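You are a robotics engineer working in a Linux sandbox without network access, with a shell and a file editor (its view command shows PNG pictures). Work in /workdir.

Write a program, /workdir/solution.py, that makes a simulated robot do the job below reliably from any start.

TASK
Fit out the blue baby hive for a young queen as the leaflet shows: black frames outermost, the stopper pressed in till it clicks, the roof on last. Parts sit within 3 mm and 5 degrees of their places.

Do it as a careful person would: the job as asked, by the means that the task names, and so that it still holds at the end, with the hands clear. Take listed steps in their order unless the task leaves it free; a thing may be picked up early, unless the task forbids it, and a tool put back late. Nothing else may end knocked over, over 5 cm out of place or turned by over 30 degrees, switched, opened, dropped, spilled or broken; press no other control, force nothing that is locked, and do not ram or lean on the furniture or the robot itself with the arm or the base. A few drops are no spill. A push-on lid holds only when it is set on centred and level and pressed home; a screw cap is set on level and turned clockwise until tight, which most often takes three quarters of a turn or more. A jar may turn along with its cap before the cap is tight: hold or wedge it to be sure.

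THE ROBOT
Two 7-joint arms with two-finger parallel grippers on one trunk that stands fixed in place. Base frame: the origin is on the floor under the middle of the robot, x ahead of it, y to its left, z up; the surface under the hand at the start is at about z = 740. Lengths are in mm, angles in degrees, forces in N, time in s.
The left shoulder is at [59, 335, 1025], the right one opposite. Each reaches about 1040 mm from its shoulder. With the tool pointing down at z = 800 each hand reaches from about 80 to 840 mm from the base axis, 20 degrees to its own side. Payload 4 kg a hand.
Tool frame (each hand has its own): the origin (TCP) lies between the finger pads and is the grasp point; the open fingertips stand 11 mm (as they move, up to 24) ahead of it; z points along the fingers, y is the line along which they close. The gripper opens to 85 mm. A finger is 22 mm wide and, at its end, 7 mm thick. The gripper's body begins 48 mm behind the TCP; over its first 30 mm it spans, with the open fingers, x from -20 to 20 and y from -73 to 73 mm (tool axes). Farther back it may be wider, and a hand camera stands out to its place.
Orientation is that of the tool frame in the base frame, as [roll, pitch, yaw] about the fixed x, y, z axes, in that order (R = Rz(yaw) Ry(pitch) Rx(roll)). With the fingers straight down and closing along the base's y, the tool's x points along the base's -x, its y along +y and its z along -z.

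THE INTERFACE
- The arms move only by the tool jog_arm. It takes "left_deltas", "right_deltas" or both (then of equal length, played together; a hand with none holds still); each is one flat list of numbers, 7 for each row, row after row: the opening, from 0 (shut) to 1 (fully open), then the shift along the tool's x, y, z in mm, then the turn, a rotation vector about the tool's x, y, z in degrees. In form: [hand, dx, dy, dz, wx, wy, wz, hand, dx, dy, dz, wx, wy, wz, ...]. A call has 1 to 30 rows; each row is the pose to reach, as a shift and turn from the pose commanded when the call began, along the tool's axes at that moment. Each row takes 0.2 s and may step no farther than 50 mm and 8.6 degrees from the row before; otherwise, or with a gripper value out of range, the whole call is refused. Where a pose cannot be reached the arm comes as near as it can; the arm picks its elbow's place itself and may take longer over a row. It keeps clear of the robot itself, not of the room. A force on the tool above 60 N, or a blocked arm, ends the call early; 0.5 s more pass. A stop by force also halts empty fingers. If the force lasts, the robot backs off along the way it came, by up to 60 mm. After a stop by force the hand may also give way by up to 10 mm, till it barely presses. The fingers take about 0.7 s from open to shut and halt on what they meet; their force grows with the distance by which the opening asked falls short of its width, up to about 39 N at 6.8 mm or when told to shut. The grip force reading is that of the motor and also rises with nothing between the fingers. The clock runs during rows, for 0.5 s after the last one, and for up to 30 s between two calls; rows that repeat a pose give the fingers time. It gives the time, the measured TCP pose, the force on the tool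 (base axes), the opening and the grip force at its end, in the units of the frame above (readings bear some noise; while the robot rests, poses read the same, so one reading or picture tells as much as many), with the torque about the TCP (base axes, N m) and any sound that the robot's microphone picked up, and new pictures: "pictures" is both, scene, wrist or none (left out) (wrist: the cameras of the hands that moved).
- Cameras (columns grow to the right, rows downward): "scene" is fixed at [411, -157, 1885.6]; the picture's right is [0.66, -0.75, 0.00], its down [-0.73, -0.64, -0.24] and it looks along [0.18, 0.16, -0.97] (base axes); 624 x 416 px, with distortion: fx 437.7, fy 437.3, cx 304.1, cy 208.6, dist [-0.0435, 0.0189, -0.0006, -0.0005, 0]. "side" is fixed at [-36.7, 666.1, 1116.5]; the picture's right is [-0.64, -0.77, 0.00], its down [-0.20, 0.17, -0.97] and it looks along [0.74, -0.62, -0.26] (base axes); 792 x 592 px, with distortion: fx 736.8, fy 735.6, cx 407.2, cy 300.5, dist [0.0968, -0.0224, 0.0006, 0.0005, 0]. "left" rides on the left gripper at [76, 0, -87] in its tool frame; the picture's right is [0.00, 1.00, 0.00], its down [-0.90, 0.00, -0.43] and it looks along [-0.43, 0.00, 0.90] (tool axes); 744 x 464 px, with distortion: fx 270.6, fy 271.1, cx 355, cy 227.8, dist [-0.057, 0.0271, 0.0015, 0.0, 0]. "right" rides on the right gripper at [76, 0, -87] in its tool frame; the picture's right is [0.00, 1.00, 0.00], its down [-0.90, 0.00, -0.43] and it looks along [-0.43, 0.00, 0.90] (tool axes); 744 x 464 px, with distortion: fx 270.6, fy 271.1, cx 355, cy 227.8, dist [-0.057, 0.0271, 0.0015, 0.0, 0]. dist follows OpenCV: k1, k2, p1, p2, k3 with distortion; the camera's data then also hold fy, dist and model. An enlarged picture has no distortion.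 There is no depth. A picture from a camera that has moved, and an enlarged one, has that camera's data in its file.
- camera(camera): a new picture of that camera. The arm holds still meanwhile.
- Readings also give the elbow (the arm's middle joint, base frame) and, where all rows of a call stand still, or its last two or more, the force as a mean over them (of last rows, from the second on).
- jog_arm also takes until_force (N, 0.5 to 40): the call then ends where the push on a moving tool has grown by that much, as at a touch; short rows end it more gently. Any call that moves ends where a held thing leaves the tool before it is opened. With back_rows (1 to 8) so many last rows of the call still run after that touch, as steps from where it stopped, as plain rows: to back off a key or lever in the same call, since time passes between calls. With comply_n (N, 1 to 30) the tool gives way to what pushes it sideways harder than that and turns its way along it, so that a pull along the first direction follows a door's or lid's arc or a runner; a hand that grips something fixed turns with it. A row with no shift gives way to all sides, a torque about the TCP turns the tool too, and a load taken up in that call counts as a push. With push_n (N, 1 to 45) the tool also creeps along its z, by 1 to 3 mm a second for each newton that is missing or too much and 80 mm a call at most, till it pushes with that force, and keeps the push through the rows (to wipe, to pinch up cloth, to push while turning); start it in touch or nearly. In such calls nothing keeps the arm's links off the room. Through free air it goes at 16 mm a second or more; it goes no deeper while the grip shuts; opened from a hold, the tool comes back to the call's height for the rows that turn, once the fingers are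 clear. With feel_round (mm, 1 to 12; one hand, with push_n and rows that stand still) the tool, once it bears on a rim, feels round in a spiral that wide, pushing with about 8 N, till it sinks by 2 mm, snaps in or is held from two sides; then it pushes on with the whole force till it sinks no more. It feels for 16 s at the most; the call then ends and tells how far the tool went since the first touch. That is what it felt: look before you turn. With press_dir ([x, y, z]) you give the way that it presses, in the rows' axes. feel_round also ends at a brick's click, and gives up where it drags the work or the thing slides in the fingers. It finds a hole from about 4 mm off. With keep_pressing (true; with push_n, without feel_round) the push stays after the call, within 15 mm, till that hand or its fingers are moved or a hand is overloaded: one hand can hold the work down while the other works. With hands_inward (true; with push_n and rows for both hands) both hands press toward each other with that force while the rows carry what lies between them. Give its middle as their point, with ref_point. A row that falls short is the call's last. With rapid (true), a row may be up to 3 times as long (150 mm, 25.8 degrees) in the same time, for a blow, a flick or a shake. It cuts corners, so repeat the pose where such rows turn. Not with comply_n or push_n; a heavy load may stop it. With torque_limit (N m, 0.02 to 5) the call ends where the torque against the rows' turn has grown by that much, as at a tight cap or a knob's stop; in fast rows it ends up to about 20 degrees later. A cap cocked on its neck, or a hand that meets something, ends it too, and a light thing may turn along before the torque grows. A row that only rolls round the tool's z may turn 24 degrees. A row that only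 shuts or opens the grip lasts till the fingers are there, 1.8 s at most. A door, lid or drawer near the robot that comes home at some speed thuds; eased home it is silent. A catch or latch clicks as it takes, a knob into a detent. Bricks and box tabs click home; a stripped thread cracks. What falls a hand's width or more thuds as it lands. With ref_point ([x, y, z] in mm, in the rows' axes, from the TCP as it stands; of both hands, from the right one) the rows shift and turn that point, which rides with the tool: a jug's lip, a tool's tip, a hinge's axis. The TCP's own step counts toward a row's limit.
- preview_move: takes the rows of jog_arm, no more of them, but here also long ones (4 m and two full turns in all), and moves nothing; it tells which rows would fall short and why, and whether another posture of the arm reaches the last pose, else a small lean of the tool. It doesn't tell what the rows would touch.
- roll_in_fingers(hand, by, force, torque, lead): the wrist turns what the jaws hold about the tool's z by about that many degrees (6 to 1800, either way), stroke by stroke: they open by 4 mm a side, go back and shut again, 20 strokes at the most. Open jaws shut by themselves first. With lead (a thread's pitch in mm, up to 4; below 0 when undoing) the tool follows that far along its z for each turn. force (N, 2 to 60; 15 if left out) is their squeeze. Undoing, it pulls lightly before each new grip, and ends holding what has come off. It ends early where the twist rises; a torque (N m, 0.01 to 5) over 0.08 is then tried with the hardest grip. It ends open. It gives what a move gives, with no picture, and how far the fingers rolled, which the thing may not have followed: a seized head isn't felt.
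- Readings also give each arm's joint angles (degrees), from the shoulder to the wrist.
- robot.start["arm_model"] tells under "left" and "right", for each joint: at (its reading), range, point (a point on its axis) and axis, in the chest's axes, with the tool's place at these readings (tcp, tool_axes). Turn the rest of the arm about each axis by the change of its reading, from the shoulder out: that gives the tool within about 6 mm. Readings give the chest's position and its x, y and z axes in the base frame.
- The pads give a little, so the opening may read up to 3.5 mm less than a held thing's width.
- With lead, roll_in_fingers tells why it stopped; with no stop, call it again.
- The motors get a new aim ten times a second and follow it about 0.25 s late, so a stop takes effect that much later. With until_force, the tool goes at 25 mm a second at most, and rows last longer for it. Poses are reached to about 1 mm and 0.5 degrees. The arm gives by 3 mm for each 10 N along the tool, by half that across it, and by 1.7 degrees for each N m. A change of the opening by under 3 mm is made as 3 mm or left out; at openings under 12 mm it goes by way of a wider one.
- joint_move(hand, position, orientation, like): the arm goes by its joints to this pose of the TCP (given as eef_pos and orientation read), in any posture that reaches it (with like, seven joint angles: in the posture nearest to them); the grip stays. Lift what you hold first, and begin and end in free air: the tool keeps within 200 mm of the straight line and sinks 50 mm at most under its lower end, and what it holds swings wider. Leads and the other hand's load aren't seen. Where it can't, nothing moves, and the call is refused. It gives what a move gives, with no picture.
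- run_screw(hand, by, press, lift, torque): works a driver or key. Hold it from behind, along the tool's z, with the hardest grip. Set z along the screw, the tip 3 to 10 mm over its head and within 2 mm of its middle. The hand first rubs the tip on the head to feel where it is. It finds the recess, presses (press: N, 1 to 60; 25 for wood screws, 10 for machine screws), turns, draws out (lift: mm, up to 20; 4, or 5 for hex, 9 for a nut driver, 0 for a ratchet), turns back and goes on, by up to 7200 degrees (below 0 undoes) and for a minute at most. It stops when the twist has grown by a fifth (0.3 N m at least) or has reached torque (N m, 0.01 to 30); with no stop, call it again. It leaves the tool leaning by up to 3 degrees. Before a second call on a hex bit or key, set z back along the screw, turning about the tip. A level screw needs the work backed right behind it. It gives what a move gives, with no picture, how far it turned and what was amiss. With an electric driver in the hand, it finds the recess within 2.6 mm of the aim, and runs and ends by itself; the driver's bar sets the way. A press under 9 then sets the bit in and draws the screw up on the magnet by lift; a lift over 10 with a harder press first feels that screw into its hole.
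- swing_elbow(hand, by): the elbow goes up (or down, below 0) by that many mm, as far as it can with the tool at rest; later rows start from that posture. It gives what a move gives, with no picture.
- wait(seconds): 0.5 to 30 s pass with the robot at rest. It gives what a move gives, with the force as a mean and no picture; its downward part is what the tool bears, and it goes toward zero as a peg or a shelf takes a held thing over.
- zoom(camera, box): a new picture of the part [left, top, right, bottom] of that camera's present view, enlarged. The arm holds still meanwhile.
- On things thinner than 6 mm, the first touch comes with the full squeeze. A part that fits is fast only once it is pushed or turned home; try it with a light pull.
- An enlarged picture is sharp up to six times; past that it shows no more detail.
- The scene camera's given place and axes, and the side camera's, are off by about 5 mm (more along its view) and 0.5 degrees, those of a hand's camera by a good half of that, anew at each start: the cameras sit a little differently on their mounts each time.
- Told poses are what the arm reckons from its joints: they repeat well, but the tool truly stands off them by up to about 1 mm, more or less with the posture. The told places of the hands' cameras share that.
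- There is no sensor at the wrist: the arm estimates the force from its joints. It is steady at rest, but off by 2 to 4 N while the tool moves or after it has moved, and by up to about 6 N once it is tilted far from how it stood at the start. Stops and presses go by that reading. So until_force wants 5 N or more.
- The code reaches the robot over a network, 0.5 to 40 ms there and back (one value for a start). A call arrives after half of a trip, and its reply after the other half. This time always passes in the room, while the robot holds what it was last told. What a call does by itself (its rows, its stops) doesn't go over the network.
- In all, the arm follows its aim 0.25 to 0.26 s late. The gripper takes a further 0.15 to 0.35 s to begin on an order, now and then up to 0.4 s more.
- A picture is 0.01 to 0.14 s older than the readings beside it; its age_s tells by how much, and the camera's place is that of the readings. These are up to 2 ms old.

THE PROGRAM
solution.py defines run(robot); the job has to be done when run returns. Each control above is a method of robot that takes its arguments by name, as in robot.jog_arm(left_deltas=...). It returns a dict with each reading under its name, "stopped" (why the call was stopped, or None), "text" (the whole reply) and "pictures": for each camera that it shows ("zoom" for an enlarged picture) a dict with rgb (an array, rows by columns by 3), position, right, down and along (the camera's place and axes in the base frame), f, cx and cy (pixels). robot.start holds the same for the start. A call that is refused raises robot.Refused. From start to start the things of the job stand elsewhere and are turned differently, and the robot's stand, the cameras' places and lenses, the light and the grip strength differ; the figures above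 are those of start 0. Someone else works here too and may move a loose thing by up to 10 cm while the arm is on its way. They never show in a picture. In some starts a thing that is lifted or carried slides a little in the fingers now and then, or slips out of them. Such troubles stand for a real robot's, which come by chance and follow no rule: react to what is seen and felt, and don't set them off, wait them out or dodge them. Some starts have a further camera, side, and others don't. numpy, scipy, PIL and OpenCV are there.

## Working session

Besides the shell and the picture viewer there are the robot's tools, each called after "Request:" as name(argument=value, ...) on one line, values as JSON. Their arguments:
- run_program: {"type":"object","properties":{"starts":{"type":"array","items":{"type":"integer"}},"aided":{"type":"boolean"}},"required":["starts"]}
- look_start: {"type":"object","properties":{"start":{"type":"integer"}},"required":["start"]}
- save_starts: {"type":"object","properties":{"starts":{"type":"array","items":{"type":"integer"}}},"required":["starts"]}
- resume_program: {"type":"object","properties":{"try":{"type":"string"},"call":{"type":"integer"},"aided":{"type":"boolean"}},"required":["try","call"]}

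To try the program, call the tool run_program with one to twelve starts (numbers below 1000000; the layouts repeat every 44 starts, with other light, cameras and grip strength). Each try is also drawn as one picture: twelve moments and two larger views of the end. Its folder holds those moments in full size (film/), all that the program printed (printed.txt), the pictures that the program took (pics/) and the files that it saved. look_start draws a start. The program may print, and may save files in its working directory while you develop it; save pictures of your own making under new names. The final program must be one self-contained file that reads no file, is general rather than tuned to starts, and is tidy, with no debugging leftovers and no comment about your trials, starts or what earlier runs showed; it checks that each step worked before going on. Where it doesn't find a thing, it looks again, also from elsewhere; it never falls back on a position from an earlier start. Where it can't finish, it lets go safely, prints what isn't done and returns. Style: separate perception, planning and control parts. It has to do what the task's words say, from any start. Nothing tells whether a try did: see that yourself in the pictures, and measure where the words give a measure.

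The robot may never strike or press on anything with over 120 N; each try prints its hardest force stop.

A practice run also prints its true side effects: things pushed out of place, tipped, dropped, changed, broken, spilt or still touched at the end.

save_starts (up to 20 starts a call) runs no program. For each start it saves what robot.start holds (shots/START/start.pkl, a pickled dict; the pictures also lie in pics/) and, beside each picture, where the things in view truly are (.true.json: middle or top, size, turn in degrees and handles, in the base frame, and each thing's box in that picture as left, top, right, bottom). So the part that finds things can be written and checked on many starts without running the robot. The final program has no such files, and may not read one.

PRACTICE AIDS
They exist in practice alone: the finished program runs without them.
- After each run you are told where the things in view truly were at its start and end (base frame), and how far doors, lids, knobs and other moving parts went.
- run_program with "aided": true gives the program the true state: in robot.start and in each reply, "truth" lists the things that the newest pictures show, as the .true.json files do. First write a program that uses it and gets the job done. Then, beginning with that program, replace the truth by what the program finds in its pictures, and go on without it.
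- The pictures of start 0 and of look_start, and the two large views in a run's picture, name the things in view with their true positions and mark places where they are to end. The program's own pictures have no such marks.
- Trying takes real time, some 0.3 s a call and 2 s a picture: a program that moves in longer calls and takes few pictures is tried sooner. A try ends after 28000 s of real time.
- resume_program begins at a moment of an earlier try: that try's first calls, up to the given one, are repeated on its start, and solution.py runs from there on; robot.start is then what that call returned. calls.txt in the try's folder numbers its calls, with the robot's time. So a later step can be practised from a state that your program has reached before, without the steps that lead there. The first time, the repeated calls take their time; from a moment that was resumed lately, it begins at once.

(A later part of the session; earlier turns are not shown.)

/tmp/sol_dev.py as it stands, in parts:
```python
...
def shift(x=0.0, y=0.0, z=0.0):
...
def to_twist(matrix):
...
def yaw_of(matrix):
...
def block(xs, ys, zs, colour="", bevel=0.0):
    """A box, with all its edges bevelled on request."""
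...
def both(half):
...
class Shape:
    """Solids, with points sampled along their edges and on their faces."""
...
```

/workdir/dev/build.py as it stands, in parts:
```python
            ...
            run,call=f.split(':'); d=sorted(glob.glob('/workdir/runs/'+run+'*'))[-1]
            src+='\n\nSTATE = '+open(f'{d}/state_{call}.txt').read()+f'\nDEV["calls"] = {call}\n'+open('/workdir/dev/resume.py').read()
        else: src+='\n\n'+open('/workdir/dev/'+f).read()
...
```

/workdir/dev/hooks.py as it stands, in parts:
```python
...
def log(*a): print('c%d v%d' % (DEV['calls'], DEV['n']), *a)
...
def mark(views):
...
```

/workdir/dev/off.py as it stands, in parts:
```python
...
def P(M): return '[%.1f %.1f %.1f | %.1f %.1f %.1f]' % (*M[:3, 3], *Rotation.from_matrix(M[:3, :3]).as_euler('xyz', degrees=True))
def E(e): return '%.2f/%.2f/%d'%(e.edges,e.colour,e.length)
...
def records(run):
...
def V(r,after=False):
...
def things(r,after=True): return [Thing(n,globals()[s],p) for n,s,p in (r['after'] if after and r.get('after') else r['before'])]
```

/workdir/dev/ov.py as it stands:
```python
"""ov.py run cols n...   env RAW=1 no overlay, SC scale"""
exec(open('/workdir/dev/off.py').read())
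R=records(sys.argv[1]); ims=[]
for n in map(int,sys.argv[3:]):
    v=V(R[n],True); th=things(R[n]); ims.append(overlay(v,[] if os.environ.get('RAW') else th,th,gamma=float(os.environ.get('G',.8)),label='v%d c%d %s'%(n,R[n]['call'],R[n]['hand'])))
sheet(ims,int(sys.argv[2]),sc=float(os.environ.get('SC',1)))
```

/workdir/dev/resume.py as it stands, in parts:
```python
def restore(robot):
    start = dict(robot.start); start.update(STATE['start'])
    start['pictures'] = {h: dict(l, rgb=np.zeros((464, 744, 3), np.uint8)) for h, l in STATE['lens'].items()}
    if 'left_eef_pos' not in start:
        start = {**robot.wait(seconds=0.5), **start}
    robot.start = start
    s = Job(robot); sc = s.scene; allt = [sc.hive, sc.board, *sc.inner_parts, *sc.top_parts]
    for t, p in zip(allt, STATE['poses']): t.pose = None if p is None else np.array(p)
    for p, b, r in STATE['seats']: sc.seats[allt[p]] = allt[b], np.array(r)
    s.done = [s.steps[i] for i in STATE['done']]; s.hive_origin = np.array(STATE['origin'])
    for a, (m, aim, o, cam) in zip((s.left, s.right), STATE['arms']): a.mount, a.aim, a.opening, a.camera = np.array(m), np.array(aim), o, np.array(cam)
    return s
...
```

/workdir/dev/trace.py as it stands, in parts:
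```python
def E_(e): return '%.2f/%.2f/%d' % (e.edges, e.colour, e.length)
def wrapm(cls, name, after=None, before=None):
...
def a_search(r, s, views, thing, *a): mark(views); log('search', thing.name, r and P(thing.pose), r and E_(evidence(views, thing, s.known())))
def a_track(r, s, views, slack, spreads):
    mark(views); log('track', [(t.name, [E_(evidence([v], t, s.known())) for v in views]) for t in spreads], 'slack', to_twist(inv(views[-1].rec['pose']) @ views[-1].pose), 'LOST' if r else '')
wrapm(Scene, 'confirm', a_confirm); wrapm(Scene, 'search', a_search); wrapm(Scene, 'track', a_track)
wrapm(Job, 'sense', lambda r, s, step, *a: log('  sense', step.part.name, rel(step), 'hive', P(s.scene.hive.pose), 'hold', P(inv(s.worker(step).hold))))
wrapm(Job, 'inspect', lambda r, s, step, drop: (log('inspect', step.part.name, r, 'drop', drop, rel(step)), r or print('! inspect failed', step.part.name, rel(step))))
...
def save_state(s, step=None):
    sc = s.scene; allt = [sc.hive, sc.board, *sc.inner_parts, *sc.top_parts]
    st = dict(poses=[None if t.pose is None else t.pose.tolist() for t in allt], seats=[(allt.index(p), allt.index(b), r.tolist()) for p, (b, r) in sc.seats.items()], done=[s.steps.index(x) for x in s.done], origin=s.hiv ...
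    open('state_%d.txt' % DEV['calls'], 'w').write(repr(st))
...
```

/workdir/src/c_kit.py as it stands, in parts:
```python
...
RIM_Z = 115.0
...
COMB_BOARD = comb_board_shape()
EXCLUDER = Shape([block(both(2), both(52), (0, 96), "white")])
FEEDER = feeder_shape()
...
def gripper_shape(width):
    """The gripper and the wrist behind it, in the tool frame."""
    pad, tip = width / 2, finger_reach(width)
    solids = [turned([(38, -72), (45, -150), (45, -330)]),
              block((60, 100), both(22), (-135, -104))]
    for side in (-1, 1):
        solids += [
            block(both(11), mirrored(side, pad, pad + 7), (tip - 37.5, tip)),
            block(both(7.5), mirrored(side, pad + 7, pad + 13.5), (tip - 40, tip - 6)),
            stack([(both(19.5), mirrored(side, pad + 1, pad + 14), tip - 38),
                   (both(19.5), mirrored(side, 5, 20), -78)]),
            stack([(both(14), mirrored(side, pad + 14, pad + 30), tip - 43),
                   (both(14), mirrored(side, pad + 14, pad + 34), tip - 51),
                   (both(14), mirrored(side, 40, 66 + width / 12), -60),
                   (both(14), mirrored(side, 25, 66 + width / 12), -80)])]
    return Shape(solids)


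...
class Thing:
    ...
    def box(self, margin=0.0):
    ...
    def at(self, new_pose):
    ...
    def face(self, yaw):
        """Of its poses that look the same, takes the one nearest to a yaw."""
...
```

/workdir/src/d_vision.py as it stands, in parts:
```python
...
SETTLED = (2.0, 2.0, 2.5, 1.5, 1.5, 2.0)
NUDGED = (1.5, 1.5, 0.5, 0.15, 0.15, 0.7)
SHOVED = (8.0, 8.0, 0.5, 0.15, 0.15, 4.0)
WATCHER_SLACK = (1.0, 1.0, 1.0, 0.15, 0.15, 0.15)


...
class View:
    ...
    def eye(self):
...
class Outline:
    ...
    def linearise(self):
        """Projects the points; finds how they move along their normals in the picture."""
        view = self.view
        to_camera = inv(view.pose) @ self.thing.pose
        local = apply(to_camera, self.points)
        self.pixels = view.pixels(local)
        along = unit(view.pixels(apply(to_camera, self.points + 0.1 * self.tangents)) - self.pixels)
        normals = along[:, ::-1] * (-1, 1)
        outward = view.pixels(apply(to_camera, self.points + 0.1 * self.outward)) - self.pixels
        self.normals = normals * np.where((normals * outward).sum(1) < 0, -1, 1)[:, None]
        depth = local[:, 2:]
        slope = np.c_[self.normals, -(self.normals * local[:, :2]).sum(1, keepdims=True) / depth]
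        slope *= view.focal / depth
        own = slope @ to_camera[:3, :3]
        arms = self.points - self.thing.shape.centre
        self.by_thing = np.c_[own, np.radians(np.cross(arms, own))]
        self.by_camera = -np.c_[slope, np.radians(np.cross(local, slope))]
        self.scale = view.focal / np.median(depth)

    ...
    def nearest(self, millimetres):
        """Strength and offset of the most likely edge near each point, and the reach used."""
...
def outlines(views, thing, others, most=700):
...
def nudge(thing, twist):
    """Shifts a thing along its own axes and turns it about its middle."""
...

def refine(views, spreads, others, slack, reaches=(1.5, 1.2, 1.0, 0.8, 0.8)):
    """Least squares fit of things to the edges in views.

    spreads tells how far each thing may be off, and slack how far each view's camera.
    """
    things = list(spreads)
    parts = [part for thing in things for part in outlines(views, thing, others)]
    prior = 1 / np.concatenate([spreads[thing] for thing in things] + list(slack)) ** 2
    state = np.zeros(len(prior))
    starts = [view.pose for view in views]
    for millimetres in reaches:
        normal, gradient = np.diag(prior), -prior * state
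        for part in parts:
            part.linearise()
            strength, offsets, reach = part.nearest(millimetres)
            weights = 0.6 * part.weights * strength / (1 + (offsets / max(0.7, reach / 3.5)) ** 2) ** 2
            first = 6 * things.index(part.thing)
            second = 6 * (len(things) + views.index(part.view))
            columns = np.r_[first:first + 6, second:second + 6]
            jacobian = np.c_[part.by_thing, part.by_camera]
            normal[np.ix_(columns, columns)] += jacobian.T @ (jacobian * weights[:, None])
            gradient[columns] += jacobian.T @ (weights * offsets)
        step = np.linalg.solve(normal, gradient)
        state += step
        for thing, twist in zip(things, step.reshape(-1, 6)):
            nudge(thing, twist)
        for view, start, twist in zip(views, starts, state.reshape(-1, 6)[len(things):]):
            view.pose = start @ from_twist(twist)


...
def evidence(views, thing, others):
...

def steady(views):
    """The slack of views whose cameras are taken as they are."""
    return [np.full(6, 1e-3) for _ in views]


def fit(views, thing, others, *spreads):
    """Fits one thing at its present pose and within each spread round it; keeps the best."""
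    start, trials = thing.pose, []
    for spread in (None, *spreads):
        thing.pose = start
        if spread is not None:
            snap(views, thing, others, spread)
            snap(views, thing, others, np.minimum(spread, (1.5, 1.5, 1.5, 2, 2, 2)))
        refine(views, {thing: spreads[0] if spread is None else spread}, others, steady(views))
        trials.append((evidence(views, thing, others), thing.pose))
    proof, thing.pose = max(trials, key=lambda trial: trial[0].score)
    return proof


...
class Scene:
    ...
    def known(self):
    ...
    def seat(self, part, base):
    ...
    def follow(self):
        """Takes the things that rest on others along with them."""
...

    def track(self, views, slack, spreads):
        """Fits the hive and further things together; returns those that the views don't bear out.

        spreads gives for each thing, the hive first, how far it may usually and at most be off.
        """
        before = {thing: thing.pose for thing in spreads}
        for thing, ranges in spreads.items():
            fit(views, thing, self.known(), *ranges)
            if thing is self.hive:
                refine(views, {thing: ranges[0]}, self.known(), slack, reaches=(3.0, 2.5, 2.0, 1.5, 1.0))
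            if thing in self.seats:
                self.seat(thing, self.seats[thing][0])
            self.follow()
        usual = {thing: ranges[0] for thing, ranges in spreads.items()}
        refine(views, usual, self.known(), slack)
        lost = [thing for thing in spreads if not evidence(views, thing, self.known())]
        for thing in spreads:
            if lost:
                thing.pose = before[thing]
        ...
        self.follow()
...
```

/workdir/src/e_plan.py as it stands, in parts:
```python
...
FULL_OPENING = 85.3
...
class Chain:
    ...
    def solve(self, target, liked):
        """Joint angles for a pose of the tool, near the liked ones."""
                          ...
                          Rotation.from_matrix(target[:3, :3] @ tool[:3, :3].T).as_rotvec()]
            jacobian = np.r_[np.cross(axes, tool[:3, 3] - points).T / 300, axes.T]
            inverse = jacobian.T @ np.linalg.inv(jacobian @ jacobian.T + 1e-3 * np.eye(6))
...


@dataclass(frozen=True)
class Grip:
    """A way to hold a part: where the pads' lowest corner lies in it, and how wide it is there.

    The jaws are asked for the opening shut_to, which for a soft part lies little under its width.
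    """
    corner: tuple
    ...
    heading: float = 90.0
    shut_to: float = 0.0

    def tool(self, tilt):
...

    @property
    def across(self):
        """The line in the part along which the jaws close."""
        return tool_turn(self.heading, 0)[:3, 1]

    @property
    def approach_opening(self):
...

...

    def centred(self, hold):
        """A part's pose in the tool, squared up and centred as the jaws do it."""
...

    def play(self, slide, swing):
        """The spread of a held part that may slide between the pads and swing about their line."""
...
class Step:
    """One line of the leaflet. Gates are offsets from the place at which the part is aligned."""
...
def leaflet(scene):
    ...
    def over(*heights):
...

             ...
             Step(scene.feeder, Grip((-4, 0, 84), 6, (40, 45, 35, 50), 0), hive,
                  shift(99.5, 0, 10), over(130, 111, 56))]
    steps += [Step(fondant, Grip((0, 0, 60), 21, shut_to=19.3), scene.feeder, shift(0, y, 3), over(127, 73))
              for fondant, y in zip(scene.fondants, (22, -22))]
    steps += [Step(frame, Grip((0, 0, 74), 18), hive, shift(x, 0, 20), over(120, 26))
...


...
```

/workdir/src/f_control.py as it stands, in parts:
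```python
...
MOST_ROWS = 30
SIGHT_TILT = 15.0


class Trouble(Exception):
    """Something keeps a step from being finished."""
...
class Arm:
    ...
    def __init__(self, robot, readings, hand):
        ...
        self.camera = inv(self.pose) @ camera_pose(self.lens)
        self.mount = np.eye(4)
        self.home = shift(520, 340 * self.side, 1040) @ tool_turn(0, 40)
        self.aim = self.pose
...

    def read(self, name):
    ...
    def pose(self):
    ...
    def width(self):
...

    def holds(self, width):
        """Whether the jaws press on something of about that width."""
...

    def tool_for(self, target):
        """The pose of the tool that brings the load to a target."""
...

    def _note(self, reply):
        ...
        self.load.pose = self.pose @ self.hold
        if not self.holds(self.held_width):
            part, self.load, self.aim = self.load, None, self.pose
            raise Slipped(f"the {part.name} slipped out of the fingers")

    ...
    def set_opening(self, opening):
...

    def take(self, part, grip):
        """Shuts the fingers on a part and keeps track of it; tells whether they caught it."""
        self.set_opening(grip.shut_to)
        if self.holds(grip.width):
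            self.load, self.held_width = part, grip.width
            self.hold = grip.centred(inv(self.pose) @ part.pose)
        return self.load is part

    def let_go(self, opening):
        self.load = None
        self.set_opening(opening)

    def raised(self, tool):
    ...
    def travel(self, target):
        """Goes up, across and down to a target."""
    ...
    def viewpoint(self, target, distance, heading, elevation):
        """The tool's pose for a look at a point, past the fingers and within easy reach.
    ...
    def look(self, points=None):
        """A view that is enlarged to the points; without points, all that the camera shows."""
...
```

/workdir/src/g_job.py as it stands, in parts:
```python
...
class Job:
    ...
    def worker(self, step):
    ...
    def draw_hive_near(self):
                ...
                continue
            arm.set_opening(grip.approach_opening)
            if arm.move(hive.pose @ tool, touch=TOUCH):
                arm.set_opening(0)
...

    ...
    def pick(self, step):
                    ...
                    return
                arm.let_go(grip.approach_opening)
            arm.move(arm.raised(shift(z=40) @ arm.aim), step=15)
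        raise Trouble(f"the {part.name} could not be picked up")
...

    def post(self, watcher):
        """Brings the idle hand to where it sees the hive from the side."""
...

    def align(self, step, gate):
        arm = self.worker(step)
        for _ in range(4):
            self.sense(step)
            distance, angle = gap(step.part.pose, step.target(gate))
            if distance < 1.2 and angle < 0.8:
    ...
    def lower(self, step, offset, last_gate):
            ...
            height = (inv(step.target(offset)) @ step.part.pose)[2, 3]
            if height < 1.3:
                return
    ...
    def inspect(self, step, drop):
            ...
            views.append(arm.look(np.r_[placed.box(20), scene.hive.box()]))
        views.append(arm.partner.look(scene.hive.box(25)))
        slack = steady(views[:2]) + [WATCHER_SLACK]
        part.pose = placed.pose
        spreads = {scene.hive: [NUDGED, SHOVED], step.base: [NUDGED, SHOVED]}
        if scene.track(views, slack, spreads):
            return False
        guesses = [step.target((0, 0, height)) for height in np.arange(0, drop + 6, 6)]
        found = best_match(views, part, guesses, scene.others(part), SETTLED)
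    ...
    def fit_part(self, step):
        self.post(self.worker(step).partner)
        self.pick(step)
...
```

```bash
cd /workdir && python3 - <<'E'
def sub(f,a,b,n=1):
    s=open(f).read(); assert s.count(a)>=1,(f,a); open(f,'w').write(s.replace(a,b) if n==0 else s.replace(a,b,n))
def between(f,a,b,new):
    s=open(f).read(); i=s.index(a); j=s.index(b,i) if b else len(s); open(f,'w').write(s[:i]+new+s[j:])
k='src/c_kit.py'
sub(k,'''              block((60, 100), both(22), (-135, -104))]''','''              block((60, 100), both(22), (-135, -104)),
              block((-55, -20), both(32), (-124, -87))]''')
sub(k,'EXCLUDER = Shape([block(both(2), both(52), (0, 96), "white")])','EXCLUDER = Shape([block(both(2), both(52), (0, 88)), block(both(2), both(52), (88, 96), "white")])')
v='src/d_vision.py'
sub(v,'WATCHER_SLACK = (1.0, 1.0, 1.0, 0.15, 0.15, 0.15)\n','')
sub(v,'''        self.by_thing = np.c_[own, np.radians(np.cross(arms, own))]
        self.by_camera = -np.c_[slope, np.radians(np.cross(local, slope))]
''','''        self.jacobian = np.c_[own, np.radians(np.cross(arms, own))]
''')
sub(v,'by_thing','jacobian',0)
between(v,'def refine(','@dataclass\nclass Evidence','''def refine(views, thing, others, spread):
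    """Least squares fit of a thing to the edges close to its own."""
    parts = outlines(views, thing, others)
    prior, moved = 1 / np.square(spread), np.zeros(6)
    for millimetres in (1.5, 1.2, 1.0, 0.8, 0.8):
        normal, gradient = np.diag(prior), -prior * moved
        for part in parts:
            part.linearise()
            strength, offsets, reach = part.nearest(millimetres)
            weights = 0.6 * part.weights * strength / (1 + (offsets / max(0.7, reach / 3.5)) ** 2) ** 2
            normal += part.jacobian.T @ (part.jacobian * weights[:, None])
            gradient += part.jacobian.T @ (weights * offsets)
        step = np.linalg.solve(normal, gradient)
        moved += step
        nudge(thing, step)


''')
between(v,'def steady(','def fit(','')
sub(v,'refine(views, {thing: spreads[0] if spread is None else spread}, others, steady(views))','refine(views, thing, others, spreads[0] if spread is None else spread)')
between(v,'    def track(self',None,'''    def track(self, views, thing, *spreads, least=0.0):
        """Fits a thing near its known pose, which stays if the views don't bear out a new one."""
        trial = thing.at(thing.pose)
        proof = fit(views, trial, [other for other in self.known() if other is not thing], *spreads)
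        if not proof or proof.score < least:
            return False
        thing.pose = trial.pose
        if thing in self.seats:
            self.seat(thing, self.seats[thing][0])
        self.follow()
        return True

    def register(self, own, watching):
        """Finds the hive in a watching view and, if they show it well, in the working hand's own.

        The two arms reckon a little differently. Returns what takes the watcher's reckoning
        into the worker's, or None if the hive isn't seen.
        """
        if not self.track([watching], self.hive, NUDGED, SHOVED):
            return None
        watched = self.hive.pose
        if evidence(own, self.hive, self.known()).length > 900:
            self.track(own, self.hive, (1.5, 1.5, 1.5, 0.15, 0.15, 0.3), least=0.45)
        return self.hive.pose @ inv(watched)
''')
p='src/e_plan.py'
sub(p,'''    The jaws are asked for the opening shut_to, which for a soft part lies little under its width.
    """''','''    A soft part must not be squeezed.
    """''')
sub(p,'    shut_to: float = 0.0\n','    soft: bool = False\n')
sub(p,'''    def centred(self''','''    @property
    def closings(self):
        """The openings to ask for, one after another, till the jaws hold."""
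        return self.width - np.arange(0.6, 4.5, 0.3) if self.soft else [0.0]

    def centred(self''')
sub(p,'shift(99.5, 0, 10), over(130, 111, 56))]','shift(99.5, 0, 10), ((-3, 0, 130), (-3, 0, 111), (-0.5, 0, 56)))]')
sub(p,'''    steps += [Step(fondant, Grip((0, 0, 60), 21, shut_to=19.3), scene.feeder, shift(0, y, 3), over(127, 73))
              for fondant, y in zip(scene.fondants, (22, -22))]''','''    steps += [Step(fondant, Grip((0, 0, 60), 21, soft=True), scene.feeder, shift(0, 22 * side, 3),
                   ((-1, 3 * side, 127), (0, side, 73)))
              for fondant, side in zip(scene.fondants, (1, -1))]''')
c='src/f_control.py'
between(c,'    def holds(','    def tool_for(','''    def grip_force(self):
        """The grip force; a light one as the mean of several readings."""
        forces = [self.read("gripper_force")]
        while len(forces) < 3 and np.mean(forces) < 2 * LIGHT_GRIP:
            self.readings.update(self.robot.wait(seconds=0.5))
            forces.append(self.read("gripper_force"))
        return np.mean(forces)

    def spans(self, width):
        """Whether the jaws stand as they would on something that wide."""
        return max(0.3, width - 4.5) < self.width < width + 2

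''')
sub(c,'''        if not self.holds(self.held_width):
''','''        pressing = self.read("gripper_force") > 0.6 or self.grip_force() > 0.4
        if not (pressing and self.spans(self.held_width)):
''')
between(c,'    def take(','    def let_go(','''    def take(self, part, grip):
        """Shuts the fingers on a part and keeps track of it; tells whether they caught it."""
        for opening in grip.closings:
            self.set_opening(opening)
            if self.spans(grip.width) and self.grip_force() > LIGHT_GRIP:
                self.load, self.held_width = part, grip.width
                self.hold = grip.centred(inv(self.pose) @ part.pose)
                return True
            self.set_opening(grip.release_opening)
        return False

''')
sub(c,'SIGHT_TILT = 15.0\n','SIGHT_TILT = 15.0\nLIGHT_GRIP = 1.5\n')
sub(c,'''        self.mount = np.eye(4)
''','''        self.mount, self.bias = np.eye(4), np.eye(4)
''')
g='src/g_job.py'
sub(g,'''                arm.let_go(grip.approach_opening)
''','''                arm.set_opening(grip.approach_opening)
''')
between(g,'    def post(','    def align(','''    def look_together(self, arm, own, points):
        """Adds the idle hand's view to a hand's own views and measures the hive in them."""
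        watcher = arm.partner
        watching = watcher.look(points)
        watching.pose = watcher.bias @ watching.pose
        change = self.scene.register(own, watching)
        if change is None:
            raise Trouble("the hive is not where it was")
        watcher.bias, watching.pose = change @ watcher.bias, change @ watching.pose
        return own + [watching]

    def post(self, arm):
        """Brings the idle hand to where it sees the hive from the side."""
        hive, watcher = self.scene.hive, arm.partner
        heading = yaw_of(hive.pose) + 90 - watcher.side * 63
        target = watcher.viewpoint(hive.points((-20 * watcher.side, 0, 120)), 360, heading, 58)
        distance, angle = gap(watcher.aim, target)
        if distance > 25 or angle > 8:
            watcher.set_opening(FULL_OPENING)
            watcher.travel(target)
            arm.travel(arm.viewpoint(hive.points((0, 0, RIM_Z)), 220, yaw_of(hive.pose) + 90, 15))
            self.look_together(arm, [arm.look(hive.box(10))], hive.box(25))

    def sense(self, step):
        """Measures the held part and what takes it, with the cameras of both hands."""
        arm, part, grip, scene = self.worker(step), step.part, step.grip, self.scene
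        part.pose = arm.pose @ grip.centred(arm.hold)
        points = np.r_[part.box(10), scene.hive.box()]
        views = self.look_together(arm, [arm.look(points)], points)
        if step.base is not scene.hive:
            scene.track(views, step.base, NUDGED, least=0.7)
        if not scene.track(views, part, grip.play(2, 2), grip.play(6, 8)):
            raise Trouble(f"the {part.name} is not where it was in the fingers")
        if part.symmetry < 1:
            part.face(yaw_of(arm.pose @ arm.hold))
        arm.hold = inv(arm.pose) @ part.pose

''')
sub(g,'''            self.sense(step)
            height = (inv''','''            if step.grip.soft:
                self.sense(step)
            height = (inv''')
sub(g,'if height < 1.3:','if height < (3.0 if offset[2] else 1.5):')
between(g,'        views.append(arm.partner.look(scene.hive.box(25)))','        guesses = [step','''        part.pose = placed.pose
        views = self.look_together(arm, views, scene.hive.box(25))
        if step.base is not scene.hive:
            scene.track(views, step.base, NUDGED, least=0.6)
''')
sub(g,'self.post(self.worker(step).partner)','self.post(self.worker(step))')
t='dev/trace.py'
between(t,'def a_track','wrapm(Scene, \'confirm\'','''def a_track(r, s, views, thing, *a, **k):
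    mark(views); log('track', thing.name, r, [E_(evidence([v], thing, s.known())) for v in views], P(thing.pose) if thing is s.hive else '')
''')
sub(t,"'hive', P(s.scene.hive.pose), 'hold'","'bias', to_twist(inv(s.scene.hive.pose) @ s.worker(step).partner.bias @ s.scene.hive.pose), 'hold'")
sub(t,"a.opening, a.camera.tolist())","a.opening, a.camera.tolist(), a.bias.tolist())")
sub('dev/resume.py',"for a, (m, aim, o, cam) in zip((s.left, s.right), STATE['arms']): a.mount, a.aim, a.opening, a.camera = np.array(m), np.array(aim), o, np.array(cam)","for a, (m, aim, o, cam, *b) in zip((s.left, s.right), STATE['arms']): a.mount, a.aim, a.opening, a.camera, a.bias = np.array(m), np.array(aim), o, np.array(cam), np.array(b[0]) if b else np.eye(4)")
E
python3 dev/build.py trace.py; cat > dev/t9.py <<'E'
exec(open('/workdir/dev/off.py').read())
R=records('011_start3')
vs=[V(R[n],True) for n in (28,29,30)]; th=things(R[30]); e=[t for t in th if 'excl' in t.name][0]; e.pose=th[0].pose@shift(74.2,0,10)
print(E(fit(vs,e,th,SETTLED)),to_twist(inv(th[0].pose)@e.pose))
E
python3 dev/t9.py; python3 dev/t3.py 2>&1 | tail -20 | cut -c1-250
```

```text
1644 lines
0.88/0.88/777 [73.25 -1.38 10.36 -0.08  0.77  0.14]
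/workdir/runs/008_start9
   fondant block [572.5 176.3 748.4 | 0.1 0.3 86.9] 0.85/0.96/788 1.3
   fondant block [642.2 173.4 748.7 | 0.1 0.6 87.8] 0.74/0.86/902 1.2
   roof [744.8 -349.2 747.6 | 0.0 -0.1 89.0] 0.85/0.99/4132 4.7
hive yellow [0.2  0.2  0.23 0.35 0.41] [-2.03 -1.87 -1.4  -1.08 -0.97] [ 31.  45.  58.  98. 112.] 0.94 ((0.0, 0.4), (-3.0, -0.85), (45, 255))
hive blue [-0.7  -0.52 -0.37 -0.16  0.17] [-0.38 -0.08  0.13  0.2   0.27] [ 32.  46.  82. 124. 170.] 0.80 ((-1.4, -0.12), (0.05, 0.8), (15, 255))
comb board black [-0.03  0.03  0.13  0.25  0.33] [-0.63 -0.37 -0.07  0.05  0.11] [18. 29. 46. 66. 83.] 0.86 ((-0.3, 0.42), (-0.35, 0.45), (0, 100))
comb board wood [0.17 0.22 0.3  0.36 0.41] [-1.21 -0.93 -0.6  -0.43 -0.32] [ 52.  67. 104. 143. 162.] 0.96 ((0.08, 0.55), (-1.5, -0.25), (45, 255))
black frame black [-0.02  0.06  0.27  0.4   0.48] [-0.65 -0.41 -0.15  0.    0.09] [ 1.  3. 29. 51. 67.] 0.82 ((-0.3, 0.42), (-0.35, 0.45), (0, 100))
comb frame wood [0.17 0.19 0.24 0.32 0.37] [-1.33 -1.07 -0.53 -0.36 -0.3 ] [ 41.  65. 117. 202. 222.] 0.97 ((0.08, 0.55), (-1.5, -0.25), (45, 255))
queen excluder white [-0.07 -0.04  0.01  0.06  0.08] [-0.15 -0.1  -0.04  0.01  0.03] [100. 118. 168. 208. 225.] 0.99 ((-0.16, 0.12), (-0.2, 0.12), (80, 255))
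feeder green [-1.75 -1.57 -0.98 -0.33 -0.13] [-1.24 -1.08 -0.69 -0.51 -0.39] [ 8. 21. 53. 82. 93.] 0.86 ((-2.5, -0.35), (-2.0, -0.1), (15, 255))
fondant block cream [0.01 0.03 0.08 0.16 0.2 ] [-0.74 -0.56 -0.2  -0.09 -0.07] [ 49.  62. 104. 206. 229.] 0.91 ((-0.1, 0.2), (-0.6, 0.04), (60, 255))
entrance slide yellow [0.17 0.2  0.24 0.28 0.33] [-2.52 -2.33 -1.84 -1.17 -0.84] [ 70.  85. 117. 190. 216.] 0.96 ((0.0, 0.4), (-3.0, -0.85), (45, 255))
vent slide red [0.61 0.8  1.15 1.48 1.63] [-1.12 -0.99 -0.65 -0.3  -0.1 ] [ 59.  72. 101. 142. 162.] 0.91 ((0.7, 3.0), (-1.1, 0.4), (35, 255))
roof brown [0.26 0.4  0.65 0.71 0.75] [-1.3  -1.19 -0.96 -0.18 -0.02] [ 41.  53.  81. 127. 139.] 0.95 ((0.3, 1.2), (-1.4, -0.05), (20, 220))
roof grey [-0.05 -0.04 -0.01  0.03  0.07] [-0.11 -0.06  0.01  0.06  0.07] [ 66.  80. 140. 163. 178.] 1.00 ((-0.14, 0.16), (-0.16, 0.16), (55, 255))
inner cover brown [0.29 0.33 0.53 0.72 0.78] [-1.4  -1.24 -0.91 -0.59 -0.47] [ 55.  63.  86. 112. 126.] 0.97 ((0.3, 1.2), (-1.4, -0.05), (20, 220))
inner cover wood [0.15 0.17 0.21 0.25 0.28] [-0.6  -0.53 -0.41 -0.34 -0.31] [104. 156. 181. 201. 211.] 0.98 ((0.08, 0.55), (-1.5, -0.25), (45, 255))
stopper orange [0.43 0.52 0.62 0.67 0.74] [-1.94 -1.84 -1.41 -0.62 -0.42] [ 61.  80. 168. 197. 209.] 0.91 ((0.42, 1.1), (-3.0, -0.6), (45, 255))
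```

Request:
run_program(starts=[1,3,4], aided=true)

```text
start 1: the program ran to its end; ended at 461 s after 312 calls; force stops 0; side effects: hive frame1 is still touched; picture: runs/015_start1/film.png
truly, at the start (base frame, mm): baby hive middle [679.0, -5.0, 797.0], turned -96.0 degrees; queen excluder middle [584.0, 338.0, 796.0], turned -89.0 degrees; feeder middle [582.0, 407.0, 796.0], turned -89.0 degrees; fondant block middle [627.0, 186.0, 784.0], turned -89.0 degrees; entrance slide middle [619.0, 267.0, 774.0], turned -89.0 degrees; fondant block middle [557.0, 184.0, 784.0], turned -89.0 degrees; vent slide middle [549.0, 266.0, 774.0], turned -89.0 degrees; foundation frame middle [741.0, 348.0, 800.0], turned -89.0 degrees; comb frame middle [740.0, 398.0, 800.0], turned -89.0 degrees; comb frame middle [744.0, 248.0, 800.0], turned -89.0 degrees; comb frame middle [745.0, 198.0, 800.0], turned -89.0 degrees; foundation frame middle [743.0, 298.0, 800.0], turned -89.0 degrees; inner cover middle [608.0, -340.0, 759.0], turned -93.0 degrees; hive roof middle [765.0, -374.0, 777.0], turned -93.0 degrees; feed hole stopper middle [599.0, -490.0, 757.0], turned -93.0 degrees; comb board middle [665.0, 297.0, 787.0], turned -89.0 degrees
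truly, at the end (base frame, mm): baby hive middle [673.0, -13.0, 797.0], turned -96.0 degrees; queen excluder middle [676.0, -88.0, 798.0], turned -96.0 degrees; feeder middle [673.0, -112.0, 798.0], turned -98.0 degrees; fondant block middle [652.0, -109.0, 790.0], turned -100.0 degrees; entrance slide middle [618.0, 267.0, 774.0], turned -89.0 degrees; fondant block middle [695.0, -114.0, 790.0], turned -97.0 degrees; vent slide middle [548.0, 266.0, 774.0], turned -89.0 degrees; foundation frame middle [696.0, 80.0, 804.0], turned -96.0 degrees; comb frame middle [691.0, 44.0, 811.0], turned -96.0 degrees; comb frame middle [744.0, 248.0, 800.0], turned -89.0 degrees; comb frame middle [745.0, 198.0, 800.0], turned -89.0 degrees; foundation frame middle [743.0, 298.0, 800.0], turned -89.0 degrees; inner cover middle [608.0, -340.0, 759.0], turned -93.0 degrees; hive roof middle [765.0, -374.0, 777.0], turned -93.0 degrees; feed hole stopper middle [599.0, -490.0, 757.0], turned -93.0 degrees; comb board middle [665.0, 297.0, 787.0], turned -89.0 degrees
Traceback (most recent call last):
  File "solution.py", line 1551, in fit_part
    drop = self.place(step)
  File "solution.py", line 1504, in place
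    self.lower(step, (0, 0, drop), step.gates[-1])
    ~~~~~~~~~~^^^^^^^^^^^^^^^^^^^^^^^^^^^^^^^^^^^^
  File "solution.py", line 1490, in lower
    raise Trouble(f"the {step.part.name} does not go into its place")
<run_path>.Trouble: the comb frame does not go into its place
! inspect failed fondant block [-3.34 -0.91 -0.94 -1.24  1.55 -2.95]

start 3: the program ran to its end; ended at 441 s after 285 calls; force stops 0; side effects: hive frame1 is still touched; picture: runs/015_start3/film.png
truly, at the start (base frame, mm): baby hive middle [729.0, -22.0, 797.0], turned -102.0 degrees; queen excluder middle [601.0, 327.0, 796.0], turned -89.0 degrees; feeder middle [600.0, 396.0, 796.0], turned -89.0 degrees; fondant block middle [645.0, 174.0, 784.0], turned -89.0 degrees; entrance slide middle [636.0, 256.0, 774.0], turned -89.0 degrees; fondant block middle [575.0, 173.0, 784.0], turned -89.0 degrees; vent slide middle [566.0, 255.0, 774.0], turned -89.0 degrees; foundation frame middle [759.0, 337.0, 800.0], turned -89.0 degrees; comb frame middle [758.0, 387.0, 800.0], turned -89.0 degrees; comb frame middle [761.0, 237.0, 800.0], turned -89.0 degrees; comb frame middle [762.0, 187.0, 800.0], turned -89.0 degrees; foundation frame middle [760.0, 287.0, 800.0], turned -89.0 degrees; inner cover middle [618.0, -352.0, 759.0], turned -94.0 degrees; hive roof middle [774.0, -387.0, 777.0], turned -94.0 degrees; feed hole stopper middle [609.0, -502.0, 757.0], turned -94.0 degrees; comb board middle [682.0, 285.0, 787.0], turned -89.0 degrees
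truly, at the end (base frame, mm): baby hive middle [691.0, -24.0, 797.0], turned -99.0 degrees; queen excluder middle [690.0, -99.0, 798.0], turned -98.0 degrees; feeder middle [686.0, -125.0, 798.0], turned -99.0 degrees; fondant block middle [665.0, -121.0, 790.0], turned -101.0 degrees; entrance slide middle [636.0, 256.0, 774.0], turned -89.0 degrees; fondant block middle [709.0, -128.0, 790.0], turned -96.0 degrees; vent slide middle [566.0, 255.0, 774.0], turned -89.0 degrees; foundation frame middle [717.0, 69.0, 804.0], turned -99.0 degrees; comb frame middle [711.0, 32.0, 810.0], turned -99.0 degrees; comb frame middle [761.0, 237.0, 800.0], turned -89.0 degrees; comb frame middle [762.0, 187.0, 800.0], turned -89.0 degrees; foundation frame middle [760.0, 287.0, 800.0], turned -89.0 degrees; inner cover middle [618.0, -352.0, 759.0], turned -94.0 degrees; hive roof middle [774.0, -387.0, 777.0], turned -94.0 degrees; feed hole stopper middle [609.0, -502.0, 757.0], turned -94.0 degrees; comb board middle [682.0, 285.0, 787.0], turned -89.0 degrees
Traceback (most recent call last):
  File "solution.py", line 1551, in fit_part
    drop = self.place(step)
  File "solution.py", line 1504, in place
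    self.lower(step, (0, 0, drop), step.gates[-1])
    ~~~~~~~~~~^^^^^^^^^^^^^^^^^^^^^^^^^^^^^^^^^^^^
  File "solution.py", line 1490, in lower
    raise Trouble(f"the {step.part.name} does not go into its place")
<run_path>.Trouble: the comb frame does not go into its place
! inspect failed fondant block [-0.52  1.17 -0.75  0.77  0.78  3.42]

start 4: the program ran to its end; ended at 461 s after 313 calls; force stops 0; side effects: hive frame1 is still touched; picture: runs/015_start4/film.png
truly, at the start (base frame, mm): baby hive middle [710.0, -11.0, 797.0], turned -86.0 degrees; queen excluder middle [599.0, 325.0, 796.0], turned -88.0 degrees; feeder middle [597.0, 393.0, 796.0], turned -88.0 degrees; fondant block middle [643.0, 173.0, 784.0], turned -88.0 degrees; entrance slide middle [634.0, 254.0, 774.0], turned -88.0 degrees; fondant block middle [573.0, 171.0, 784.0], turned -88.0 degrees; vent slide middle [564.0, 252.0, 774.0], turned -88.0 degrees; foundation frame middle [757.0, 336.0, 800.0], turned -88.0 degrees; comb frame middle [755.0, 386.0, 800.0], turned -88.0 degrees; comb frame middle [759.0, 236.0, 800.0], turned -88.0 degrees; comb frame middle [761.0, 186.0, 800.0], turned -88.0 degrees; foundation frame middle [758.0, 286.0, 800.0], turned -88.0 degrees; inner cover middle [597.0, -342.0, 759.0], turned -88.0 degrees; hive roof middle [756.0, -362.0, 777.0], turned -88.0 degrees; feed hole stopper middle [602.0, -493.0, 757.0], turned -88.0 degrees
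truly, at the end (base frame, mm): baby hive middle [682.0, -35.0, 797.0], turned -93.0 degrees; queen excluder middle [689.0, -110.0, 798.0], turned -93.0 degrees; feeder middle [688.0, -135.0, 798.0], turned -92.0 degrees; fondant block middle [665.0, -135.0, 790.0], turned -93.0 degrees; entrance slide middle [634.0, 254.0, 774.0], turned -88.0 degrees; fondant block middle [710.0, -136.0, 790.0], turned -94.0 degrees; vent slide middle [564.0, 252.0, 774.0], turned -88.0 degrees; foundation frame middle [696.0, 59.0, 804.0], turned -92.0 degrees; comb frame middle [696.0, 23.0, 812.0], turned -93.0 degrees; comb frame middle [759.0, 236.0, 800.0], turned -88.0 degrees; comb frame middle [761.0, 186.0, 800.0], turned -88.0 degrees; foundation frame middle [758.0, 286.0, 800.0], turned -88.0 degrees; inner cover middle [597.0, -342.0, 759.0], turned -88.0 degrees; hive roof middle [756.0, -362.0, 777.0], turned -88.0 degrees; feed hole stopper middle [602.0, -493.0, 757.0], turned -88.0 degrees; roof board middle [686.0, -364.0, 744.0], turned -88.0 degrees
Traceback (most recent call last):
  File "solution.py", line 1551, in fit_part
    drop = self.place(step)
  File "solution.py", line 1504, in place
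    self.lower(step, (0, 0, drop), step.gates[-1])
    ~~~~~~~~~~^^^^^^^^^^^^^^^^^^^^^^^^^^^^^^^^^^^^
  File "solution.py", line 1490, in lower
    raise Trouble(f"the {step.part.name} does not go into its place")
<run_path>.Trouble: the comb frame does not go into its place
```

```bash
cd /workdir; for s in 1 3 4; do echo == $s; grep -E 'inspect|sense' runs/015_start$s/log.txt | grep -v '^!' | cut -c1-100 | head -27 | grep inspect; done; sed -n '/====== black/,$p' runs/015_start1/log.txt | grep -v 'track hive' | cut -c1-190 | head -60
```

```text
== 1
c95 v28 inspect queen excluder True drop 0.0 [-1.4  -0.88  0.54 -0.34  0.92  0.02]
c129 v41 inspect feeder True drop 0.0 [ 0.27  0.13  0.34  0.14  0.01 -0.09]
c165 v52 inspect fondant block True drop 42.0 [-1.32 -1.79 -1.08 -1.33 -0.52 -0.59]
c203 v65 inspect fondant block False drop 43.0 [-3.34 -0.91 -0.94 -1.24  1.55 -2.95]
c233 v76 inspect black frame True drop 16.0 [-0.45  1.04  1.55  0.03  0.16  0.01]
== 3
c93 v28 inspect queen excluder True drop 0.0 [ 0.48 -0.92  0.37 -0.29 -0.3   0.53]
c127 v41 inspect feeder True drop 0.0 [-0.02  0.59 -0.12 -0.01 -0.15 -0.1 ]
c159 v52 inspect fondant block False drop 44.0 [-0.52  1.17 -0.75  0.77  0.78  3.42]
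c191 v65 inspect fondant block True drop 43.0 [-0.08 -1.9   0.98 -1.13  0.25 -2.03]
c218 v74 inspect black frame True drop 16.0 [-0.72  1.02  1.77  0.14  0.03 -0.04]
== 4
c95 v28 inspect queen excluder True drop 0.0 [ 1.09 -1.03  0.33 -0.32 -0.47  0.04]
c136 v45 inspect feeder True drop 0.0 [-0.22 -0.36  0.37  0.1   0.21 -0.13]
c172 v56 inspect fondant block True drop 43.0 [ 1.84 -0.77 -0.99 -0.87 -1.87 -1.57]
c209 v71 inspect fondant block True drop 43.0 [-0.1  -2.92  0.13 -1.16  0.92 -0.07]
c246 v86 inspect black frame True drop 17.0 [-0.35 -0.04  1.57  0.53  0.16 -0.37]
c203 v65 ====== black frame
   .c204 jog_a l t353 [736.9, 268.6, 898.1] w 85.2 0.2 F [1.6, -0.5, 0.4] q [-23, 51, -54, 95, 94, 40, -80]   
   .c205 jog_a l t354 [736.8, 268.4, 898.2] w 85.2 0.1 F [1.7, -0.5, 0.2] q [-23, 51, -54, 95, 94, 40, -80]   
c206 v66 confirm black frame True [742.0 349.5 759.9 | 0.6 0.9 -88.6] 0.61/0.95/861
   .c207 jog_a l t356 [734.2, 347.8, 899.0] w 85.2 0.0 F [1.9, 1.0, 0.4] q [-32, 50, -54, 97, 95, 35, -74]   
   .c208 jog_a l t356 [734.3, 347.5, 899.3] w 85.2 0.1 F [1.8, 1.0, 0.4] q [-32, 50, -54, 97, 95, 35, -74]   
c209 v67 confirm black frame True [741.6 348.6 758.8 | -0.1 -0.3 -88.5] 0.86/0.91/516
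   .c210 jog_a l t358 [734.3, 347.6, 899.2] w 32.0 0.1 F [1.8, 0.8, 0.4] q [-32, 50, -54, 97, 95, 35, -74]   
   .c211 jog_a l t361 [735.2, 348.5, 857.7] w 31.5 0.0 F [1.4, -0.1, 1.8] q [-32, 54, -51, 98, 104, 33, -82] {'until_force': 6.0}  
   .c212 jog_a l t362 [735.2, 348.5, 857.9] w 18.0 31.5 F [1.5, -0.1, 2.5] q [-32, 54, -51, 98, 104, 33, -82]   
   .c213 jog_a l t364 [735.0, 348.8, 883.5] w 18.0 30.6 F [0.7, -0.5, 0.5] q [-32, 52, -52, 98, 97, 33, -76]   
   .c214 jog_a l t369 [689.1, 81.4, 979.4] w 18.0 30.4 F [2.7, 1.6, -0.3] q [-4, 45, -57, 89, 82, 51, -76]   
   .c215 jog_a l t370 [689.0, 81.6, 979.6] w 18.0 30.7 F [2.6, 1.7, -0.2] q [-4, 45, -57, 89, 82, 51, -76]   
c217 v69 track black frame True ['0.80/0.42/384', '0.69/0.67/1224'] 
c217 v69   sense black frame [ -1.93   1.27 119.99   0.71   1.85   0.09] bias [ 1.43  0.15  1.44 -0.17 -0.1  -0.19] hold [-1.5 -6.5 99.0 | 177.7 -39.3 91.5]
   .c218 jog_a l t372 [689.9, 82.8, 979.8] w 18.0 30.3 F [1.1, 0.9, 0.0] q [-6, 45, -58, 89, 81, 50, -76] {'until_force': 6.0}  
   .c219 jog_a l t377 [688.9, 82.1, 885.6] w 18.0 30.7 F [1.1, 0.3, -0.2] q [-3, 51, -51, 95, 96, 44, -92] {'until_force': 6.0}  
c221 v71 track black frame True ['0.90/0.49/363', '0.48/0.68/1017'] 
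c221 v71   sense black frame [ 2.25 -0.04 25.58  0.07 -1.47  0.04] bias [ 1.    0.26  1.45 -0.17 -0.08 -0.16] hold [-0.4 -6.4 99.3 | 179.5 -39.6 90.4]
   .c222 jog_a l t378 [689.7, 81.6, 886.7] w 18.0 30.8 F [0.2, 1.0, -1.7] q [-2, 51, -51, 94, 95, 46, -90] {'until_force': 6.0}  
c224 v73 track black frame True ['0.89/0.51/390', '0.46/0.62/1032'] 
c224 v73   sense black frame [ 0.19  0.52 26.72 -0.05  0.1   0.06] bias [ 1.07  0.31  1.59 -0.17 -0.08 -0.15] hold [-0.6 -6.4 99.1 | 179.4 -39.5 90.5]
   .c225 jog_a l t380 [689.5, 81.7, 876.0] w 18.0 30.9 F [1.9, 1.3, 0.4] q [-2, 53, -51, 95, 97, 46, -92] {'until_force': 6.0}  
   .c226 jog_a l t381 [689.6, 81.7, 876.1] w 22.8 0.1 F [1.9, 1.1, 0.8] q [-2, 53, -51, 95, 97, 46, -92]   
   .c227 jog_a l t383 [689.1, 81.2, 916.0] w 22.8 0.0 F [2.1, 1.6, -0.4] q [-3, 49, -53, 93, 90, 47, -85]   
   .c228 jog_a l t386 [689.1, 81.2, 915.8] w 85.2 0.2 F [2.1, 1.3, -0.3] q [-3, 49, -53, 93, 90, 47, -85]   
   .c229 jog_a l t387 [626.2, 127.7, 925.7] w 85.2 0.0 F [0.3, -0.2, 0.2] q [-12, 45, -61, 98, 75, 51, -74]   
   .c231 jog_a l t389 [616.6, 48.5, 925.1] w 85.2 0.1 F [2.0, 1.1, 2.9] q [0, 47, -58, 92, 75, 56, -78]   
c233 v76 inspect black frame True drop 16.0 [-0.45  1.04  1.55  0.03  0.16  0.01]
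c233 v76 ====== comb frame
   .c234 jog_a l t394 [735.5, 319.3, 896.8] w 85.2 0.1 F [1.9, -0.1, 0.4] q [-28, 49, -51, 97, 94, 34, -76]   
   .c235 jog_a l t395 [735.5, 319.1, 897.0] w 85.2 0.0 F [1.8, -0.2, 0.4] q [-28, 49, -51, 97, 94, 34, -76]   
c236 v77 confirm comb frame True [741.0 399.1 760.2 | 0.8 1.0 -88.8] 0.70/1.00/906
   .c237 jog_a l t396 [732.1, 397.1, 899.9] w 85.2 0.1 F [1.5, 1.5, -0.9] q [-38, 49, -51, 97, 92, 29, -68]   
   .c238 jog_a l t397 [732.2, 396.9, 900.0] w 85.2 0.0 F [1.6, 1.7, -0.9] q [-38, 49, -51, 97, 92, 29, -68]   
c239 v78 confirm comb frame True [740.0 399.5 758.7 | -0.4 0.5 -88.5] 0.88/1.00/516
   .c240 jog_a l t400 [732.8, 396.9, 899.6] w 32.5 0.1 F [1.8, 0.8, -0.1] q [-38, 49, -51, 97, 93, 29, -68]   
   .c241 jog_a l t402 [733.6, 398.2, 858.0] w 32.0 0.1 F [2.3, -0.7, -0.1] q [-36, 53, -48, 97, 99, 28, -74] {'until_force': 6.0}  
   .c242 jog_a l t404 [733.7, 397.8, 857.9] w 18.0 30.8 F [2.5, -0.4, 0.0] q [-36, 53, -48, 97, 99, 28, -74]   
   .c243 jog_a l t406 [734.3, 398.0, 883.5] w 18.0 30.8 F [0.5, 0.1, 0.0] q [-36, 50, -50, 96, 91, 28, -68]   
   .c244 jog_a l t411 [684.7, 46.2, 979.3] w 18.0 31.0 F [1.0, 2.4, -1.3] q [2, 45, -54, 86, 80, 52, -78]   
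   .c245 jog_a l t412 [684.7, 45.7, 980.1] w 18.0 30.7 F [1.1, 2.7, -1.3] q [2, 45, -54, 86, 80, 52, -77]   
c247 v80 track comb frame True ['0.69/0.96/363', '0.63/0.93/1212'] 
c247 v80   sense comb frame [ -2.32   1.23 120.6    0.94   1.92  -0.02] bias [ 1.11  0.27  1.69 -0.17 -0.11 -0.16] hold [-0.7 -6.5 98.8 | 177.7 -39.0 91.8]
   .c248 jog_a l t414 [685.0, 46.7, 979.8] w 18.0 30.7 F [1.7, 0.3, 1.8] q [0, 45, -55, 85, 78, 51, -76] {'until_force': 6.0}  
   .c249 jog_a l t419 [685.2, 45.9, 885.6] w 18.0 31.1 F [0.3, 1.6, 0.6] q [3, 51, -48, 92, 91, 45, -91] {'until_force': 6.0}  
c251 v82 track comb frame True ['0.85/0.98/387', '0.56/0.83/1020'] 
c251 v82   sense comb frame [ 2.12  0.22 25.95  0.38 -0.91  0.16] bias [ 1.14  0.26  1.67 -0.18 -0.1  -0.13] hold [-0.9 -5.9 98.8 | 179.0 -38.5 90.8]
   .c252 jog_a l t421 [685.6, 46.1, 885.6] w 18.0 30.4 F [0.9, 1.3, 1.5] q [4, 51, -48, 91, 90, 46, -89] {'until_force': 6.0}  
c254 v84 track comb frame True ['0.85/0.98/396', '0.57/0.82/1023'] 
c254 v84   sense comb frame [ 0.65  0.12 25.73  0.2  -0.32  0.18] bias [ 1.05  0.25  1.6  -0.19 -0.09 -0.16] hold [-0.6 -5.7 99.1 | 179.3 -38.2 90.6]
   .c255 jog_a l t423 [686.0, 46.0, 862.5] w 18.0 30.8 F [-0.9, 2.0, 6.0] q [5, 54, -47, 92, 95, 46, -94] {'until_force': 6.0}  
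   .c256 jog_a l t424 [686.1, 46.1, 863.0] w 18.0 30.8 F [2.0, 0.5, 1.1] q [4, 54, -47, 91, 94, 46, -92]   
   .c257 jog_a l t425 [685.8, 46.0, 868.9] w 18.0 31.0 F [0.2, 1.5, -0.5] q [4, 53, -47, 91, 92, 46, -91] {'until_force': 6.0}  
c259 v86 track comb frame True ['0.88/1.00/369', '0.55/0.88/879'] 
c259 v86   sense comb frame [ 0.05  0.21  8.86  0.09 -0.02  0.24] bias [ 0.97  0.2   1.73 -0.21 -0.06 -0.15] hold [-0.4 -5.8 99.1 | 179.4 -38.1 90.4]
   .c260 jog_a l t427 [686.3, 46.1, 862.2] w 18.0 31.3 F [0.3, 3.0, 4.0] q [5, 54, -46, 92, 95, 46, -93] {'until_force': 6.0}  
   .c261 jog_a l t428 [685.1, 45.9, 863.0] w 18.0 31.0 F [1.3, 0.0, -1.5] q [4, 53, -47, 91, 93, 45, -92]   
   .c262 jog_a l t429 [685.6, 45.6, 868.1] w 18.0 30.8 F [0.6, 1.8, -0.5] q [4, 53, -47, 91, 92, 46, -91] {'until_force': 6.0}  
c264 v88 track comb frame True ['0.87/1.00/381', '0.52/0.87/876'] 
```

```bash
cd /workdir && python3 dev/ov.py '015_start1' 2 68 69 79 80 82 75
```

```text
(no output)
```

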